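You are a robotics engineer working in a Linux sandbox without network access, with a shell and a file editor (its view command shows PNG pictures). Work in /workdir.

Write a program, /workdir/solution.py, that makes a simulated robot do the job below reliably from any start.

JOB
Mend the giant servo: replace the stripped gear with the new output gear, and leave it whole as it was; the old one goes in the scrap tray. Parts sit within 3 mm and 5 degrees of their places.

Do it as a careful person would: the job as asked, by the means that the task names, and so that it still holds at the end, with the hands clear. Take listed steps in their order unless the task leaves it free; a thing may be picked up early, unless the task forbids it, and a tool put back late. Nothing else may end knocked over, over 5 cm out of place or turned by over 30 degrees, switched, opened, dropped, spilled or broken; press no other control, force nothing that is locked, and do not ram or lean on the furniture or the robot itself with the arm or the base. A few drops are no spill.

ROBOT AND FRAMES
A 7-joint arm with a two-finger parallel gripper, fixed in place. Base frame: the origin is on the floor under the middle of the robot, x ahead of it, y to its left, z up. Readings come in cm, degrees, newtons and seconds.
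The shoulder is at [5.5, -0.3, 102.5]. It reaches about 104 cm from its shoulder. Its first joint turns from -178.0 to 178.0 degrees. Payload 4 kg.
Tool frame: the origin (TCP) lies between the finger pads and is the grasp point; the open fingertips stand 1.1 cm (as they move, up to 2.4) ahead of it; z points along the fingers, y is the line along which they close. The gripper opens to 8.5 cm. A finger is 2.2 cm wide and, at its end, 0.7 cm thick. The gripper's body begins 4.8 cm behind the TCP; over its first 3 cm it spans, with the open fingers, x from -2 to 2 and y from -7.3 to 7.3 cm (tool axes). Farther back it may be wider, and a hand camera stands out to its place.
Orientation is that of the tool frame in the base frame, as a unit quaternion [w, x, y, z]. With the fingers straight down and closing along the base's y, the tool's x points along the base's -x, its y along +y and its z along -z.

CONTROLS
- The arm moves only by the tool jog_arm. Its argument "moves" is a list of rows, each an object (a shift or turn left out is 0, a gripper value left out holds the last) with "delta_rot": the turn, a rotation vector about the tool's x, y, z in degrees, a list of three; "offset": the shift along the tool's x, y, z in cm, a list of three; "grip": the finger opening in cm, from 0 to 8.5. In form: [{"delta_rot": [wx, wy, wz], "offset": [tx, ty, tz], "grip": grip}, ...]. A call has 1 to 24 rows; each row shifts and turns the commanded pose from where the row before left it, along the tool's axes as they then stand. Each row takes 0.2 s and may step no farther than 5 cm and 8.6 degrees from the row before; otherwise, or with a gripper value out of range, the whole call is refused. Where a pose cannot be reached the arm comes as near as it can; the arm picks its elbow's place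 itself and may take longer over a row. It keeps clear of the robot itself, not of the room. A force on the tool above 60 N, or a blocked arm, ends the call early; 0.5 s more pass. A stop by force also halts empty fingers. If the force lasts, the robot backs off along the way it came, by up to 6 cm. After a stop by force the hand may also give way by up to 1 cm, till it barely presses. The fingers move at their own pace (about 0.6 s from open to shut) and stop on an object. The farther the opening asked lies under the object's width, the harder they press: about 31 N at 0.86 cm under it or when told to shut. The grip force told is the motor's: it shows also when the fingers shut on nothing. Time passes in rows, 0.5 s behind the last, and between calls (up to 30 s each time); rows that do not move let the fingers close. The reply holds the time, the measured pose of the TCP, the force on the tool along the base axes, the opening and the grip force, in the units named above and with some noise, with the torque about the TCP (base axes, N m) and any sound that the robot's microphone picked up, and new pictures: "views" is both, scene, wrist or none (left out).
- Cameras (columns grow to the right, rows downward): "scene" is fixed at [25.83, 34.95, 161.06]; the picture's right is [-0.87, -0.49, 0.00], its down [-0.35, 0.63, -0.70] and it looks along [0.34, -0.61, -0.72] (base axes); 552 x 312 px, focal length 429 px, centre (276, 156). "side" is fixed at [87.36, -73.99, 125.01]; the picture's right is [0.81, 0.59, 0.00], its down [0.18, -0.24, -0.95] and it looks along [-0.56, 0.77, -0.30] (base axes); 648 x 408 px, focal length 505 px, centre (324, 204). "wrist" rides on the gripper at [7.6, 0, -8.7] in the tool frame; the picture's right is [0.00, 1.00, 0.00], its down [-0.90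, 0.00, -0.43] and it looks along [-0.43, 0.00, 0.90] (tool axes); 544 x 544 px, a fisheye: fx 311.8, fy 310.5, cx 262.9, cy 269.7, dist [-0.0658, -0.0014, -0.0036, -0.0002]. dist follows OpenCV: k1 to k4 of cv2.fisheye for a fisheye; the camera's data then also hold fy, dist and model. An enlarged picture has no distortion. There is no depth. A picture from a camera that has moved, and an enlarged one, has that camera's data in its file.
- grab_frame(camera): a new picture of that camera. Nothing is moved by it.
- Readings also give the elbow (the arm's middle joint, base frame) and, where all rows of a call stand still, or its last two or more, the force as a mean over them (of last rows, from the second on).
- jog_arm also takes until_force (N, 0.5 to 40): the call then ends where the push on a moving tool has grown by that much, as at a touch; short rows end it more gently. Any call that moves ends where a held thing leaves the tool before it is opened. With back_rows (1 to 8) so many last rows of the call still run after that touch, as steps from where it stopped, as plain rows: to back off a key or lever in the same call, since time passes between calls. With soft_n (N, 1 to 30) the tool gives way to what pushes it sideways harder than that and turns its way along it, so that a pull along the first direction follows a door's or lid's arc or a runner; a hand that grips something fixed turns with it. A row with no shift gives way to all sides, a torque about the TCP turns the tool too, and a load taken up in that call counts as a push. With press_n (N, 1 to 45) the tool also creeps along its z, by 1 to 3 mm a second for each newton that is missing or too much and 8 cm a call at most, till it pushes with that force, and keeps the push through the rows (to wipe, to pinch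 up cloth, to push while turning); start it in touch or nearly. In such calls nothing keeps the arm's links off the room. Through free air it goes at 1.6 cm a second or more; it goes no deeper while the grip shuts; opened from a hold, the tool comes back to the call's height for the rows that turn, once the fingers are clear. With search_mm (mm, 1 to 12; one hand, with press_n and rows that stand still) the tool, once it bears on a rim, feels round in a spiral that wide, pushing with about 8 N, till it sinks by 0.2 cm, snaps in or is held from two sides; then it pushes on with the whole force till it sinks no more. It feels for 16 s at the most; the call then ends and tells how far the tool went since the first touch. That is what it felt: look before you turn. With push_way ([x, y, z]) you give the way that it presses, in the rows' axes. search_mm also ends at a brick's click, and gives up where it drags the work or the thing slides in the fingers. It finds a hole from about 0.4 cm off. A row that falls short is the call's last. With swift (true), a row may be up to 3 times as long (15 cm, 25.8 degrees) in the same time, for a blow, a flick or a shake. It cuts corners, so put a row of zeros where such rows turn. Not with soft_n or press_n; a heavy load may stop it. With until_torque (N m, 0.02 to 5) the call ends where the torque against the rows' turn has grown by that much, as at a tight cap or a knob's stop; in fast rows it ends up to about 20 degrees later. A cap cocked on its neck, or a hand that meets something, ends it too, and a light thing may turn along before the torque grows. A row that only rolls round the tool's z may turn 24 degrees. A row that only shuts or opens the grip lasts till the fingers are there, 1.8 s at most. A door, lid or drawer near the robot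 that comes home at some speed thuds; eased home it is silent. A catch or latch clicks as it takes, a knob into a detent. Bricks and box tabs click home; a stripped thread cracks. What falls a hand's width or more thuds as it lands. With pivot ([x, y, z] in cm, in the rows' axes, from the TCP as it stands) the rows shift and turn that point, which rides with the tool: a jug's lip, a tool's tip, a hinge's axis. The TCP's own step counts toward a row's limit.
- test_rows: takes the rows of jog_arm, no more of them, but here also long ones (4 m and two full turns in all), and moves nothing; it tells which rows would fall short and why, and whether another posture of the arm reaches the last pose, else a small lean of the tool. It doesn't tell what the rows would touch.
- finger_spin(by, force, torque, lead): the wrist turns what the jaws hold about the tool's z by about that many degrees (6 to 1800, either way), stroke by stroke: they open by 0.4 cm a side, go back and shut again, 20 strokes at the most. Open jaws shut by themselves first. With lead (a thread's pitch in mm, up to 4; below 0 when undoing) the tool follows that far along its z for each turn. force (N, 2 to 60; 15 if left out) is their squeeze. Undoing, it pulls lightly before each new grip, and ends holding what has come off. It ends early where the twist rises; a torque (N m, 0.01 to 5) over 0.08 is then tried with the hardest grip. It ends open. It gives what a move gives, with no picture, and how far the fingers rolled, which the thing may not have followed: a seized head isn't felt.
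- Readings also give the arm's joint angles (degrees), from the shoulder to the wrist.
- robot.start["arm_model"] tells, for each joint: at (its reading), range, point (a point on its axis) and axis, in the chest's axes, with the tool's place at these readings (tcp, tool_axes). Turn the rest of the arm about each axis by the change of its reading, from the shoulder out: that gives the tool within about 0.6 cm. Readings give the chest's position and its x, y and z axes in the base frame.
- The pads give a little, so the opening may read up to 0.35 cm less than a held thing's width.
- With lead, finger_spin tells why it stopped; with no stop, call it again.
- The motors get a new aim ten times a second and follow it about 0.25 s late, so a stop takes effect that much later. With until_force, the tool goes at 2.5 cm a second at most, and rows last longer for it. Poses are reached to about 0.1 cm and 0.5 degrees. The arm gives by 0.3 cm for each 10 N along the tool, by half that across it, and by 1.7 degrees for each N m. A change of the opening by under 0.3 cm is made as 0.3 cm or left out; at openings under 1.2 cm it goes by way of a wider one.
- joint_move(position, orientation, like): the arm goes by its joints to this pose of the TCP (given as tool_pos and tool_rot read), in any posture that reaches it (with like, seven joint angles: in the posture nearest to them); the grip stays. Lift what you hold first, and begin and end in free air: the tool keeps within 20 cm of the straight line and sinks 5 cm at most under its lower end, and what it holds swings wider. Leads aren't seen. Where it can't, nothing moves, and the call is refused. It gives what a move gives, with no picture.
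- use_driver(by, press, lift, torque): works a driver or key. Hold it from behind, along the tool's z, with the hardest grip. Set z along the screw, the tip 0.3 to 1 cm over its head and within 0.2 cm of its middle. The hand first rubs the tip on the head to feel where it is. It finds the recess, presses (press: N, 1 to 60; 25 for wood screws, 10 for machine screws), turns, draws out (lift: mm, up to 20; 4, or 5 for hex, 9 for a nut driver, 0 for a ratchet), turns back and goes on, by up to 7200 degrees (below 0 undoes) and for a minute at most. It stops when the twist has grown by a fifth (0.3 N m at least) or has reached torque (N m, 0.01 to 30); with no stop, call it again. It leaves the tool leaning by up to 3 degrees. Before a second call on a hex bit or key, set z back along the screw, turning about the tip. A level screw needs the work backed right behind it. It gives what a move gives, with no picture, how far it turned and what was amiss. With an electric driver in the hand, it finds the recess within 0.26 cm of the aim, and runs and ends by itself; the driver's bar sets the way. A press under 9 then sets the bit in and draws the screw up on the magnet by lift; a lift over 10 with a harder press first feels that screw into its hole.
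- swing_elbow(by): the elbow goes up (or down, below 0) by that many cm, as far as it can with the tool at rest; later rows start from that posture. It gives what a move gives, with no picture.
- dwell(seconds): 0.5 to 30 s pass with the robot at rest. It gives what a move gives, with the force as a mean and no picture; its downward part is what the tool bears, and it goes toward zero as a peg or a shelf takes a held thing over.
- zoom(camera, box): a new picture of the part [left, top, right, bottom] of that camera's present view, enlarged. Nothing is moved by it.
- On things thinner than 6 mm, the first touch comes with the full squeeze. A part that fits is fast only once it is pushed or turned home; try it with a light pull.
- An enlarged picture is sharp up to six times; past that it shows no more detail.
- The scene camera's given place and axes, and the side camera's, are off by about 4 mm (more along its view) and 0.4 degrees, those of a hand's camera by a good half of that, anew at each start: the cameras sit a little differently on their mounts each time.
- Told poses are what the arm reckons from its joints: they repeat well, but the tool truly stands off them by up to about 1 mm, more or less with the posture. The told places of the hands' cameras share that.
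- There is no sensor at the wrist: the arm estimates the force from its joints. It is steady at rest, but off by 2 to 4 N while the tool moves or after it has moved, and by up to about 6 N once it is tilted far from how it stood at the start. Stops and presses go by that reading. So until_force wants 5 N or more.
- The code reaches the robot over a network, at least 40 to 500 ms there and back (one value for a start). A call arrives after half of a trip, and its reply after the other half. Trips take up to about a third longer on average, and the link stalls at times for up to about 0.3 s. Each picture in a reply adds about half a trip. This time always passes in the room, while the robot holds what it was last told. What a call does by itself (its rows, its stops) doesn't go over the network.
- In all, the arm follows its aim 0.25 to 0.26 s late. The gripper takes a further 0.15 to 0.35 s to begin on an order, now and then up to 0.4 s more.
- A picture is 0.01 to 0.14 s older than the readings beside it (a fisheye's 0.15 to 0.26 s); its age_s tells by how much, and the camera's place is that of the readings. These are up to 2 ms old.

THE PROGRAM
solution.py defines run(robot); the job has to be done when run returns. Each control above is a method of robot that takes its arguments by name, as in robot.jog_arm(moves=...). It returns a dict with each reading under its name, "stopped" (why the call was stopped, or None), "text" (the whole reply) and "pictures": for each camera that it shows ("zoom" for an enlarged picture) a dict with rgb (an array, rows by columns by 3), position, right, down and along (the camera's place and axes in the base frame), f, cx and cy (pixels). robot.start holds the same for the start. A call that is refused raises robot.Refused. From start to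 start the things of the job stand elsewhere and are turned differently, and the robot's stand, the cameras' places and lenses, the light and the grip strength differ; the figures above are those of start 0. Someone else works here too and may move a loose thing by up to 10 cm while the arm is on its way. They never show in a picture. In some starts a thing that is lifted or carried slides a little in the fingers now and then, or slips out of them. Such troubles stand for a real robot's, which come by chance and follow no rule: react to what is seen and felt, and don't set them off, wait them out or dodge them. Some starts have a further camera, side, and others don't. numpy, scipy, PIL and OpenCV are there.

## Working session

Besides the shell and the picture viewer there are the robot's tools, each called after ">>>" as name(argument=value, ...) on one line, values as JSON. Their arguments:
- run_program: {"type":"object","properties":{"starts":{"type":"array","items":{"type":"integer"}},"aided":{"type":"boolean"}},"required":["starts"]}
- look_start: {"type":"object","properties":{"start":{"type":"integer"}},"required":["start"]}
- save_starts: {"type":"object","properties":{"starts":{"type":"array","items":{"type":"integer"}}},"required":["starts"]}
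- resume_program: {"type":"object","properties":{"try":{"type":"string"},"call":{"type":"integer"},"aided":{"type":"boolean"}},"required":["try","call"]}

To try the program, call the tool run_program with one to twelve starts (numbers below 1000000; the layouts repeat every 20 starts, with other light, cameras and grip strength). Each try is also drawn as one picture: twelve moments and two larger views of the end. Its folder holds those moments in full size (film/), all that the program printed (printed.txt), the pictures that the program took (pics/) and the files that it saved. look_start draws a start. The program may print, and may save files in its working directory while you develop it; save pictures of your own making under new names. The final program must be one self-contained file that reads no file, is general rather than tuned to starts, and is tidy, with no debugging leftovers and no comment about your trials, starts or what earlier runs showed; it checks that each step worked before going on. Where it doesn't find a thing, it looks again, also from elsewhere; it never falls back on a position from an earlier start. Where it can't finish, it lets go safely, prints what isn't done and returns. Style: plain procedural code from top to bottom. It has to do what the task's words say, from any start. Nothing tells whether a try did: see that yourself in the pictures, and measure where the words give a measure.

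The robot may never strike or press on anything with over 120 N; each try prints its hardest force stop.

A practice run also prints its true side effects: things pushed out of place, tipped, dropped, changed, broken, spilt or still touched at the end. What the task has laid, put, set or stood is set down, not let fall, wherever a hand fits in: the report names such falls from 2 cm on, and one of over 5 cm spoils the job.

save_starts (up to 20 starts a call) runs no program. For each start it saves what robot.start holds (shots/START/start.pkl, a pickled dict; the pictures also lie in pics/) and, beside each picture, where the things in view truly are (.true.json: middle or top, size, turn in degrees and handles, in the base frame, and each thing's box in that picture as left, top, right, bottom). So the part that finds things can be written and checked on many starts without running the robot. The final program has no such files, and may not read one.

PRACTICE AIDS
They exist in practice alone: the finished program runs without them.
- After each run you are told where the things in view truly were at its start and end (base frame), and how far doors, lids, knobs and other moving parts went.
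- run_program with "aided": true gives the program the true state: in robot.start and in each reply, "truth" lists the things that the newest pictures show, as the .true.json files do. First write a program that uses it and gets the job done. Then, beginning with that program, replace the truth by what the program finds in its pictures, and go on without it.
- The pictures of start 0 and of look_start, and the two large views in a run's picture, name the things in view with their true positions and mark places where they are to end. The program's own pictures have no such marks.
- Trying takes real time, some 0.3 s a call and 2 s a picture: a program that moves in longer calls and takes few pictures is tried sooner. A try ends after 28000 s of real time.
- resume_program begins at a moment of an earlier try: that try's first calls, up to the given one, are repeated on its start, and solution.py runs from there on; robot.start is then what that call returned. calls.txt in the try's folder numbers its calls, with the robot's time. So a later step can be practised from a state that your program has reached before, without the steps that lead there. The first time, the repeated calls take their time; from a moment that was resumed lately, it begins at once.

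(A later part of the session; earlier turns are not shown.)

```bash
cd /workdir; sed -n '/^scrap/,$p' runs/012_start23/notes.txt | cut -c1-200; echo ======; sed -n '/^scrap/,$p' runs/012_start24/notes.txt | cut -c1-170 | head -90
```

```text
scrap old gear #51 t105.2
  pick_up old gear #51 t105.2
    plan_grip old gear w1.35 o3.4 tilt 0 lean 0 post [55.0, 0.0, 67.0, -59.0]
    examine old gear p14 share 0.64/0.64 fill 0.84 [53.97, -14.01, 92.28] h-86.6 t0.5 TRUE d[-0.02, 0.08, -0.02] dyaw3 tilt0
  #60 t123.5 [56.09, -24.53, 94.0] F [-1.2, 0.8, -0.6] gap 1.33   ['out of reach, approached as far as the arm can: row 7 (row 7: joint 1 at its end (1 is at the shoulder); short by 1.6 cm and 0.0 deg
  #61 t124.3 [56.1, -24.63, 94.01] F [-1.3, 0.8, -0.6] gap 1.33   ['out of reach, approached as far as the arm can: row 1 (row 1: joint 1 at its end (1 is at the shoulder); short by 0.3 cm and 0.0 deg
  examine tray p15 share 0.90/0.90 fill 0.95 [56.28, -25.69, 85.98] h0.0 t0.0 TRUE d[-0.22, 0.31, -0.05] dyaw90 tilt0
  plan_release S[13.2, 2.4, 0.4] z 89.59 tilt 0 lean 0
  #63 t126.1 [56.21, -24.66, 94.09] F [-1.6, -0.6, -1.5] gap 1.33   ['out of reach, approached as far as the arm can: row 3 (row 3: joint 1 at its end (1 is at the shoulder); short by 1.4 cm and 6.0 d
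  #64 t127.0 [56.37, -24.76, 93.76] F [-1.6, -1.0, -1.1] gap 1.33   ['out of reach, approached as far as the arm can: row 2 (row 2: joint 1 at its end (1 is at the shoulder); short by 0.6 cm and 4.0 d
  TRAVEL FAILED [1.51, 14.02] joints [-175.2, -66.0, -86.1, 69.7, -68.2, 100.6, 9.1] post [60.0, 0.0, 70.0, -18.0]
  #65 t128.4 [56.36, -24.58, 96.06] F [-1.3, -1.0, -0.1] gap 1.33   ['out of reach, approached as far as the arm can: row 2 (row 2: joint 1 at its end (1 is at the shoulder); short by 0.8 cm and 0.0 d
  #66 t129.6 [56.64, -24.67, 95.38] F [-1.5, -1.3, -0.1] gap 1.33   ['out of reach, approached as far as the arm can: row 3 (row 3: joint 1 at its end (1 is at the shoulder); short by 0.3 cm and 0.0 d
  TRAVEL FAILED [1.77, 1.34] joints [-175.5, -65.2, -84.9, 67.9, -68.2, 102.2, 9.1] post [61.0, 0.0, 71.0, -32.0]
  #67 t130.6 [56.47, -24.82, 95.07] F [-0.7, -1.2, 0.4] gap 1.33   ['out of reach, approached as far as the arm can: row 2 (row 2: joint 1 at its end (1 is at the shoulder); short by 0.5 cm and 1.0 de
  examine tray p16 share 0.90/0.90 fill 0.95 [56.28, -25.69, 85.98] h0.0 t0.0 TRUE d[-0.22, 0.31, -0.05] dyaw90 tilt0
  plan_release S[13.2, 2.4, 0.4] z 89.59 tilt 0 lean 0
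  #69 t132.6 [56.49, -25.02, 93.12] F [-1.1, -1.1, -0.3] gap 1.33   ['out of reach, approached as far as the arm can: row 4 (row 4: joint 1 at its end (1 is at the shoulder); short by 0.6 cm and 4.0 d
  #70 t133.3 [56.47, -25.01, 93.01] F [-1.2, -0.6, -0.6] gap 1.33   ['out of reach, approached as far as the arm can: row 1 (row 1: joint 1 at its end (1 is at the shoulder); short by 0.4 cm and 2.0 d
  TRAVEL FAILED [0.83, 5.29] joints [-175.3, -66.6, -86.3, 70.5, -68.9, 99.6, 18.5] post [60.0, 0.0, 70.0, -18.0]
  #71 t134.3 [56.63, -24.86, 94.54] F [-1.2, -0.6, -0.6] gap 1.33   ['out of reach, approached as far as the arm can: row 2 (row 2: joint 1 at its end (1 is at the shoulder); short by 1.5 cm and 1.0 d
  #72 t135.1 [56.64, -24.84, 94.55] F [-1.0, -0.6, -0.3] gap 1.33   ['out of reach, approached as far as the arm can: row 1 (row 1: joint 1 at its end (1 is at the shoulder); short by 0.4 cm and 0.0 d
  examine tray p17 share 0.91/0.91 fill 0.95 [56.28, -25.69, 85.98] h0.0 t0.0 TRUE d[-0.22, 0.31, -0.05] dyaw90 tilt0
  plan_release S[13.2, 2.4, 0.4] z 89.59 tilt 0 lean 0
  #74 t136.6 [56.67, -24.81, 94.16] F [-1.4, 0.2, 0.8] gap 1.33   ['out of reach, approached as far as the arm can: row 2 (row 2: joint 1 at its end (1 is at the shoulder); short by 0.6 cm and 1.0 deg
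  TRAVEL FAILED [1.84, 3.13] joints [-175.3, -61.8, -93.0, 69.3, -62.5, 95.7, 17.9] post [60.0, 0.0, 70.0, -18.0]
  #75 t137.5 [56.78, -24.77, 95.76] F [-0.7, 0.2, -0.7] gap 1.33   ['out of reach, approached as far as the arm can: row 2 (row 2: joint 1 at its end (1 is at the shoulder); short by 1.5 cm and 0.0 de
  #76 t138.5 [56.8, -24.76, 95.41] F [-0.2, 0.2, -0.5] gap 1.33   ['out of reach, approached as far as the arm can: row 2 (row 2: joint 1 at its end (1 is at the shoulder); short by 0.6 cm and 1.0 deg
  TRAVEL FAILED [1.78, 1.58] joints [-175.4, -62.8, -89.3, 67.9, -64.7, 99.0, 18.6] post [61.0, 0.0, 71.0, -21.0]
  #77 t139.3 [56.8, -24.76, 95.31] F [-1.1, 0.0, -0.4] gap 1.33   ['out of reach, approached as far as the arm can: row 1 (row 1: joint 1 at its end (1 is at the shoulder); short by 0.3 cm and 0.0 deg
  TRAVEL FAILED [1.7, 1.68] joints [-175.4, -62.8, -89.4, 68.0, -64.7, 98.8, 19.2] post [61.0, 0.0, 71.0, -20.0]
  #78 t140.1 [56.78, -24.74, 95.2] F [-1.0, -0.1, -0.4] gap 1.33   ['out of reach, approached as far as the arm can: row 1 (row 1: joint 1 at its end (1 is at the shoulder); short by 0.4 cm and 0.0 de
  TRAVEL FAILED [1.62, 1.46] joints [-175.4, -62.9, -89.4, 68.2, -64.8, 98.7, 19.2] post [61.0, 0.0, 71.0, -20.0]
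  #79 t140.8 [56.8, -24.76, 95.07] F [-0.8, 0.0, -0.4] gap 1.33   ['out of reach, approached as far as the arm can: row 1 (row 1: joint 1 at its end (1 is at the shoulder); short by 0.3 cm and 0.0 deg
  TRAVEL FAILED [1.52, 1.62] joints [-175.3, -62.9, -89.5, 68.3, -64.8, 98.6, 19.8] post [61.0, 0.0, 71.0, -20.0]
  #80 t141.6 [56.89, -24.75, 94.94] F [-1.3, -0.1, -0.6] gap 1.33   ['out of reach, approached as far as the arm can: row 1 (row 1: joint 1 at its end (1 is at the shoulder); short by 0.3 cm and 0.0 d
  examine tray p18 share 0.93/0.93 fill 0.96 [56.28, -25.69, 85.98] h0.0 t0.0 TRUE d[-0.22, 0.31, -0.05] dyaw90 tilt0
  plan_release S[13.2, 2.4, 0.4] z 89.59 tilt 0 lean 0
  #82 t143.1 [56.91, -24.75, 94.59] F [-1.9, 0.2, -0.7] gap 1.33   ['out of reach, approached as far as the arm can: row 2 (row 2: joint 1 at its end (1 is at the shoulder); short by 0.6 cm and 0.0 de
  TRAVEL FAILED [2.29, 1.65] joints [-175.3, -63.2, -89.8, 68.6, -65.0, 98.1, 20.7] post [60.0, 0.0, 70.0, -18.0]
  #83 t143.9 [56.91, -24.73, 95.5] F [-1.3, -0.2, -1.8] gap 1.33   ['out of reach, approached as far as the arm can: row 1 (row 1: joint 1 at its end (1 is at the shoulder); short by 0.6 cm and 0.0 de
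  #84 t144.9 [56.71, -24.78, 95.12] F [-1.3, 0.6, -0.6] gap 1.33   ['out of reach, approached as far as the arm can: row 2 (row 2: joint 1 at its end (1 is at the shoulder); short by 0.5 cm and 1.0 de
  TRAVEL FAILED [1.52, 1.55] joints [-175.3, -62.7, -89.7, 68.4, -64.6, 98.4, 20.7] post [61.0, 0.0, 71.0, -18.0]
  #85 t145.7 [56.73, -24.76, 94.97] F [-1.5, 0.4, 0.0] gap 1.33   ['out of reach, approached as far as the arm can: row 1 (row 1: joint 1 at its end (1 is at the shoulder); short by 0.3 cm and 0.0 deg
  examine tray p19 share 0.90/0.90 fill 0.95 [56.28, -25.69, 85.98] h0.0 t0.0 TRUE d[-0.22, 0.31, -0.05] dyaw90 tilt0
  plan_release S[13.2, 2.4, 0.4] z 89.59 tilt 0 lean 0
  #87 t147.2 [56.85, -24.74, 94.71] F [-1.5, 0.4, -0.7] gap 1.33   ['out of reach, approached as far as the arm can: row 2 (row 2: joint 1 at its end (1 is at the shoulder); short by 0.6 cm and 1.0 de
  TRAVEL FAILED [2.39, 1.51] joints [-175.5, -61.4, -93.2, 68.2, -61.8, 96.2, 20.4] post [60.0, 0.0, 70.0, -18.0]
  #88 t148.2 [56.91, -24.65, 96.15] F [-0.5, -0.4, -0.8] gap 1.33   ['out of reach, approached as far as the arm can: row 2 (row 2: joint 1 at its end (1 is at the shoulder); short by 1.5 cm and 0.0 d
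  #89 t149.1 [56.75, -24.75, 95.63] F [-1.4, -0.1, 0.3] gap 1.33   ['out of reach, approached as far as the arm can: row 2 (row 2: joint 1 at its end (1 is at the shoulder); short by 0.5 cm and 1.0 de
  TRAVEL FAILED [1.96, 1.7] joints [-175.3, -63.9, -86.7, 67.8, -66.4, 100.7, 22.4] post [61.0, 0.0, 71.0, -17.0]
  #90 t149.9 [56.72, -24.77, 95.59] F [-1.3, -0.6, -0.2] gap 1.33   ['out of reach, approached as far as the arm can: row 1 (row 1: joint 1 at its end (1 is at the shoulder); short by 0.4 cm and 0.0 d
  TRAVEL FAILED [1.91, 1.79] joints [-175.3, -65.0, -84.8, 67.9, -68.0, 101.8, 23.0] post [61.0, 0.0, 71.0, -17.0]
  #91 t150.9 [56.61, -24.77, 95.2] F [-1.0, 0.3, 0.0] gap 1.33   ['out of reach, approached as far as the arm can: row 2 (row 2: joint 1 at its end (1 is at the shoulder); short by 0.6 cm and 1.0 degr
  TRAVEL FAILED [1.56, 1.77] joints [-175.3, -66.5, -82.6, 68.5, -70.1, 103.2, 24.5] post [61.0, 0.0, 71.0, -17.0]
set_aside  #91 t150.9
  plan_release S[-27.4, 3.1, 0.0] z 89.19 tilt 0 lean 0
  grip True p20 share 0.81/0.81 H [-0.03, -0.01, 3.17] z[0.0, 0.01, -1.0] TRUE d[-0.03, 0.08, 0.05] dyaw13 tilt1
  plan_release S[-27.4, 3.1, 0.0] z 89.15 tilt 0 lean 1
  #96 t161.9 [57.04, 14.92, 89.18] F [-0.6, 0.1, -1.2] gap 1.33  TOUCH 
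cpu 31 t 166.6 pics 21 calls 99
======
scrap old gear #51 t111.3
  pick_up old gear #51 t111.3
    plan_grip old gear w1.35 o3.4 tilt 0 lean 0 post [63.0, 0.0, 75.0, 74.0]
    examine old gear p14 share 0.66/0.66 fill 0.88 [63.94, 0.96, 92.26] h-86.8 t0.4 TRUE d[-0.06, 0.06, -0.04] dyaw3 tilt0
  #60 t127.7 [66.3, -10.96, 93.99] F [-0.4, -1.0, 0.0] gap 0.0  stopped in row 9: the held thing left the tool; the commanded pose is now the measured one 
  LOST {'old gear'} at S[13.5, 2.4, 8.0] t127.7
  TRAVEL FAILED [0.04, 0.11] joints [-17.5, 47.9, -17.2, 54.8, 13.0, 79.0, 81.4] post [65.0, 0.0, 78.0, 89.0]
  examine tray p15 share 0.86/0.86 fill 0.93 [66.61, -11.3, 85.99] h0.0 t0.0 TRUE d[0.01, -0.3, -0.04] dyaw90 tilt0
  examine old gear p16 share 0.00/-0.70 fill 0.00 NONE [66.23, -11.04, 90.85] h-79.3 t0.3 TRUE d[1.83, -2.14, 4.25] dyaw-4 tilt122
  find old gear #62 t127.7
    examine old gear p18 share 0.08/0.08 fill 0.92 NONE [60.68, -20.77, 86.0] h0.2 t0.3 TRUE d[-3.72, -11.87, -0.6] dyaw75 tilt122
    examine old gear p19 share 0.11/0.35 fill 0.99 NONE [83.87, -9.7, 87.54] h27.7 t72.4 TRUE d[20.13, -0.7, 0.45] dyaw103 tilt122
    examine old gear p20 share 0.13/0.20 fill 0.98 NONE [83.73, -13.01, 87.09] h20.3 t68.6 TRUE d[19.98, -4.12, 0.04] dyaw95 tilt122
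    examine old gear p21 share 0.10/0.32 fill 0.98 NONE [83.25, -30.11, 87.29] h-80.8 t87.5 TRUE d[18.26, -21.59, 0.02] dyaw-6 tilt122
    examine old gear p23 share 0.14/0.25 fill 0.93 NONE [82.94, -12.16, 87.22] h32.8 t89.4 TRUE d[19.0, -3.79, -0.07] dyaw108 tilt122
    examine old gear p24 share 0.19/0.59 fill 0.92 NONE [82.94, -10.41, 86.94] h16.5 t62.1 TRUE d[19.16, -1.51, -0.03] dyaw92 tilt122
    examine old gear p25 share 0.11/0.14 fill 1.00 NONE [60.64, -20.42, 87.33] h98.0 t144.8 TRUE d[-3.85, -11.91, -0.54] dyaw173 tilt122
    examine old gear p26 share 0.06/-0.44 fill 0.04 NONE [70.26, -15.94, 85.97] h2.9 t1.0 TRUE d[5.86, -7.05, -0.63] dyaw78 tilt122
    examine old gear p28 share 0.09/0.09 fill 0.88 NONE [60.73, -20.68, 86.0] h-1.3 t0.6 TRUE d[-3.67, -11.77, -0.6] dyaw74 tilt122
    examine old gear p29 share 0.17/0.17 fill 0.92 NONE [83.8, -13.42, 85.99] h5.6 t2.0 TRUE d[19.43, -4.52, -0.61] dyaw81 tilt122
    examine old gear p30 share 0.10/0.40 fill 0.58 NONE [82.23, -30.17, 87.55] h-2.6 t117.2 TRUE d[17.21, -21.24, -0.07] dyaw72 tilt122
    examine old gear p31 share 0.11/0.61 fill 0.94 [85.86, -29.52, 87.26] h-72.0 t67.3 TRUE d[22.07, -20.4, 0.23] dyaw3 tilt122
  pick_up old gear #82 t169.8
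    plan_grip old gear w2.55 o4.5 tilt 67 lean 42 post [71.0, 39.0, 57.0, 66.0]
    examine old gear p32 share 0.24/0.23 fill 0.96 NONE [85.94, -29.63, 87.5] h-74.3 t70.5 TRUE d[22.17, -20.55, 0.44] dyaw1 tilt122
    find old gear #87 t195.5
      examine old gear p34 share 0.03/0.33 fill 0.95 NONE [86.95, -28.84, 87.17] h-11.9 t99.5 TRUE d[21.9, -20.17, -0.24] dyaw63 tilt122
      examine old gear p35 share 0.04/0.13 fill 0.98 NONE [82.13, -30.2, 88.03] h-1.0 t83.7 TRUE d[18.38, -21.06, 0.81] dyaw74 tilt122
      examine old gear p36 share 0.16/0.37 fill 0.99 NONE [84.07, -12.91, 86.98] h17.4 t83.6 TRUE d[20.36, -4.1, -0.24] dyaw92 tilt122
      examine old gear p37 share 0.12/0.19 fill 0.99 NONE [83.94, -13.23, 87.14] h176.3 t104.7 TRUE d[20.21, -4.24, -0.34] dyaw-109 tilt122
      examine old gear p39 share 0.14/0.27 fill 0.81 NONE [83.5, -31.15, 87.25] h-132.7 t45.0 TRUE d[18.87, -22.69, 0.44] dyaw-58 tilt122
      examine old gear p40 share 0.07/0.33 fill 0.90 NONE [86.87, -29.36, 87.51] h-27.6 t97.4 TRUE d[21.82, -20.69, 0.12] dyaw47 tilt122
      examine old gear p41 share 0.08/0.31 fill 0.92 NONE [82.46, -31.5, 87.21] h71.6 t86.3 TRUE d[18.72, -22.36, -0.05] dyaw147 tilt122
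      examine old gear p42 share 0.15/0.60 fill 0.86 [82.96, -10.91, 88.1] h-90.2 t118.0 TRUE d[17.94, -2.01, 0.47] dyaw-15 tilt122
    plan_grip old gear w2.55 o4.5 tilt 118 lean 36 post [60.0, 15.0, 25.0, 22.0]
    examine old gear p43 share 0.19/-0.00 fill 0.96 NONE [84.53, -12.77, 88.31] h-87.4 t90.2 TRUE d[19.43, -3.88, 1.01] dyaw-12 tilt122
    find old gear #104 t246.2
      examine old gear p45 share 0.11/0.31 fill 0.91 NONE [84.17, -8.59, 87.1] h22.1 t79.2 TRUE d[20.46, 0.31, -0.07] dyaw97 tilt122
      examine old gear p46 share 0.11/0.14 fill 0.96 NONE [84.36, -12.36, 87.77] h-47.8 t170.3 TRUE d[19.84, -3.46, -0.22] dyaw27 tilt122
      examine old gear p47 share 0.10/0.31 fill 0.96 NONE [84.12, -12.36, 87.33] h57.3 t83.9 TRUE d[20.41, -3.54, 0.1] dyaw132 tilt122
      examine old gear p48 share 0.07/0.34 fill 0.97 NONE [86.66, -28.82, 87.17] h-75.2 t89.7 TRUE d[21.6, -20.16, -0.13] dyaw-0 tilt122
      examine old gear p50 share 0.13/0.23 fill 0.91 NONE [83.13, -12.14, 87.4] h118.0 t113.6 TRUE d[19.32, -3.5, -0.18] dyaw-167 tilt122
      examine old gear p51 share 0.13/0.73 fill 0.55 [82.78, -9.01, 87.3] h-90.3 t62.2 TRUE d[19.0, -0.12, 0.33] dyaw-15 tilt122
    plan_grip old gear w2.55 o4.5 tilt 62 lean 18 post [69.0, 3.0, 63.0, 8.0]
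    examine old gear p52 share 0.15/0.52 fill 0.96 NONE [84.25, -9.66, 87.05] h118.9 t94.2 TRUE d[20.54, -0.66, -0.3] dyaw-166 tilt122
    find old gear #119 t287.0
      examine old gear p54 share 0.11/0.16 fill 0.93 NONE [84.59, -8.76, 87.05] h10.4 t52.3 TRUE d[20.75, 0.17, 0.18] dyaw85 tilt122
      examine old gear p55 share 0.10/0.18 fill 0.99 NONE [84.88, -13.12, 87.04] h-3.5 t100.1 TRUE d[19.79, -4.21, -0.38] dyaw71 tilt122
      examine old gear p56 share 0.09/0.36 fill 0.96 NONE [84.59, -13.06, 87.13] h34.1 t97.5 TRUE d[19.49, -4.16, -0.27] dyaw109 tilt122
      examine old gear p57 share 0.09/0.35 fill 0.97 NONE [86.63, -28.84, 87.55] h-149.1 t88.8 TRUE d[21.57, -20.18, 0.26] dyaw-74 tilt122
      examine old gear p59 share 0.15/0.81 fill 0.78 [82.6, -9.89, 87.64] h-92.6 t62.1 TRUE d[18.82, -0.99, 0.67] dyaw-18 tilt122
    plan_grip old gear w2.55 o4.5 tilt 62 lean 36 post [59.0, 14.0, 24.0, -160.0]
    examine old gear p60 share 0.20/0.18 fill 0.91 NONE [83.81, -8.99, 87.46] h-153.3 t154.4 TRUE d[19.69, 0.03, -0.47] dyaw-78 tilt122
  -> pick_up False
  examine tray p61 share 0.56/0.56 fill 0.75 [66.61, -10.96, 85.99] h0.0 t0.0 TRUE d[0.01, 0.04, -0.04] dyaw90 tilt0
  examine old gear p62 share 0.20/0.23 fill 0.83 NONE [84.11, -8.5, 86.61] h-141.6 t31.3 TRUE d[20.02, 0.21, -0.09] dyaw-67 tilt122
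  find old gear #136 t331.9
    examine old gear p64 share 0.12/0.15 fill 0.92 NONE [84.54, -8.79, 87.23] h-2.3 t52.4 TRUE d[20.7, 0.14, 0.36] dyaw73 tilt122
    examine old gear p65 share 0.11/0.25 fill 0.97 NONE [83.97, -12.9, 87.21] h-62.9 t84.8 TRUE d[20.26, -4.1, -0.03] dyaw12 tilt122
    examine old gear p66 share 0.10/0.30 fill 0.93 NONE [82.3, -31.11, 87.68] h157.2 t93.6 TRUE d[18.56, -21.98, 0.34] dyaw-128 tilt122
    examine old gear p67 share 0.09/0.17 fill 0.98 NONE [60.8, -32.58, 87.28] h121.3 t127.7 TRUE d[-3.11, -23.94, -0.45] dyaw-164 tilt122
    examine old gear p69 share 0.12/0.41 fill 0.95 NONE [82.16, -12.02, 87.17] h20.4 t58.0 TRUE d[18.36, -3.1, 0.24] dyaw95 tilt122
    examine old gear p70 share 0.16/0.71 fill 0.69 [82.62, -8.63, 87.59] h-93.9 t61.8 TRUE d[18.84, 0.26, 0.62] dyaw-19 tilt122
  pick_up old gear #148 t367.1
    plan_grip old gear w2.55 o3.4 tilt 62 lean 18 post [69.0, 6.0, 63.0, 11.0]
    examine old gear p71 share 0.10/0.10 fill 0.94 NONE [85.42, -10.43, 87.92] h-6.9 t160.0 TRUE d[20.78, -1.53, -0.04] dyaw68 tilt122
    find old gear #152 t387.4
      examine old gear p73 share 0.11/0.16 fill 0.99 NONE [84.93, -9.0, 87.31] h5.1 t117.0 TRUE d[19.91, -0.03, -0.31] dyaw80 tilt122
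      examine old gear p74 share 0.09/0.18 fill 0.94 NONE [84.24, -12.8, 87.45] h-1.9 t79.7 TRUE d[20.52, -3.87, 0.27] dyaw73 tilt122
      examine old gear p75 share 0.11/0.19 fill 0.97 NONE [84.72, -12.43, 87.01] h137.3 t84.9 TRUE d[19.63, -3.54, -0.23] dyaw-148 tilt122
      examine old gear p76 share 0.10/0.34 fill 0.97 NONE [82.12, -30.74, 86.99] h145.5 t94.1 TRUE d[18.38, -21.61, -0.36] dyaw-139 tilt122
      examine old gear p78 share 0.12/0.69 fill 0.86 [82.84, -9.06, 88.23] h-93.7 t117.8 TRUE d[17.82, -0.16, 0.6] dyaw-19 tilt122
    plan_grip old gear w2.55 o4.5 tilt 118 lean 36 post [59.0, 20.0, 26.0, -154.0]
    examine old gear p79 share 0.18/0.13 fill 0.89 NONE [82.49, -8.95, 88.0] h172.1 t150.2 TRUE d[18.44, -0.09, 0.09] dyaw-113 tilt122
    find old gear #167 t436.6
      examine old gear p81 share 0.10/0.16 fill 0.92 NONE [85.46, -10.85, 87.44] h34.4 t151.6 TRUE d[21.2, -2.26, -0.48] dyaw109 tilt122
      examine old gear p82 share 0.10/0.16 fill 0.99 NONE [84.87, -13.04, 87.35] h-4.2 t97.6 TRUE d[19.77, -4.14, -0.04] dyaw71 tilt122
      examine old gear p83 share 0.11/0.28 fill 0.97 NONE [84.63, -12.45, 87.3] h38.5 t96.4 TRUE d[19.54, -3.63, -0.08] dyaw113 tilt122
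      examine old gear p84 share 0.10/0.37 fill 0.95 NONE [82.06, -30.55, 87.49] h-168.4 t94.4 TRUE d[18.32, -21.42, 0.13] dyaw-93 tilt122
      examine old gear p86 share 0.11/0.58 fill 0.95 NONE [82.22, -8.81, 86.97] h4.1 t63.0 TRUE d[18.44, 0.09, -0.01] dyaw79 tilt122
      examine old gear p87 share 0.15/0.24 fill 0.90 NONE [83.12, -12.03, 87.31] h100.9 t123.9 TRUE d[19.17, -3.51, -0.38] dyaw176 tilt122
      examine old gear p88 share 0.14/0.28 fill 0.93 NONE [82.5, -31.57, 87.2] h73.0 t86.3 TRUE d[18.76, -22.44, -0.05] dyaw148 tilt122
      examine old gear p89 share 0.07/0.37 fill 0.94 NONE [87.01, -29.64, 87.12] h-40.6 t93.2 TRUE d[21.96, -21.02, -0.21] dyaw34 tilt122
      examine old gear p91 share 0.17/0.35 fill 0.98 NONE [83.37, -13.21, 87.3] h11.9 t60.2 TRUE d[19.58, -4.3, 0.35] dyaw87 tilt122
      examine old gear p92 share 0.11/0.53 fill 0.89 NONE [87.56, -29.85, 87.37] h-18.5 t113.6 TRUE d[22.56, -21.18, -0.21] dyaw56 tilt122
      examine old gear p93 share 0.10/0.31 fill 0.92 NONE [81.97, -30.26, 87.13] h124.4 t94.1 TRUE d[18.25, -21.2, -0.22] dyaw-161 tilt122
      examine old gear p94 share 0.15/0.29 fill 0.89 NONE [81.95, -30.08, 88.02] h35.1 t70.6 TRUE d[18.18, -20.97, 0.95] dyaw110 tilt122
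      examine old gear p96 share 0.12/0.22 fill 0.98 NONE [83.24, -12.91, 87.11] h20.3 t73.1 TRUE d[19.51, -4.05, 0.02] dyaw95 tilt122
      examine old gear p97 share 0.08/-0.42 fill 0.04 NONE [70.82, -15.21, 86.01] h7.3 t0.9 TRUE d[6.41, -6.3, -0.59] dyaw82 tilt122
      examine old gear p98 share 0.11/0.11 fill 1.00 NONE [60.59, -20.66, 87.19] h53.8 t155.1 TRUE d[-3.88, -12.05, -0.74] dyaw129 tilt122
```

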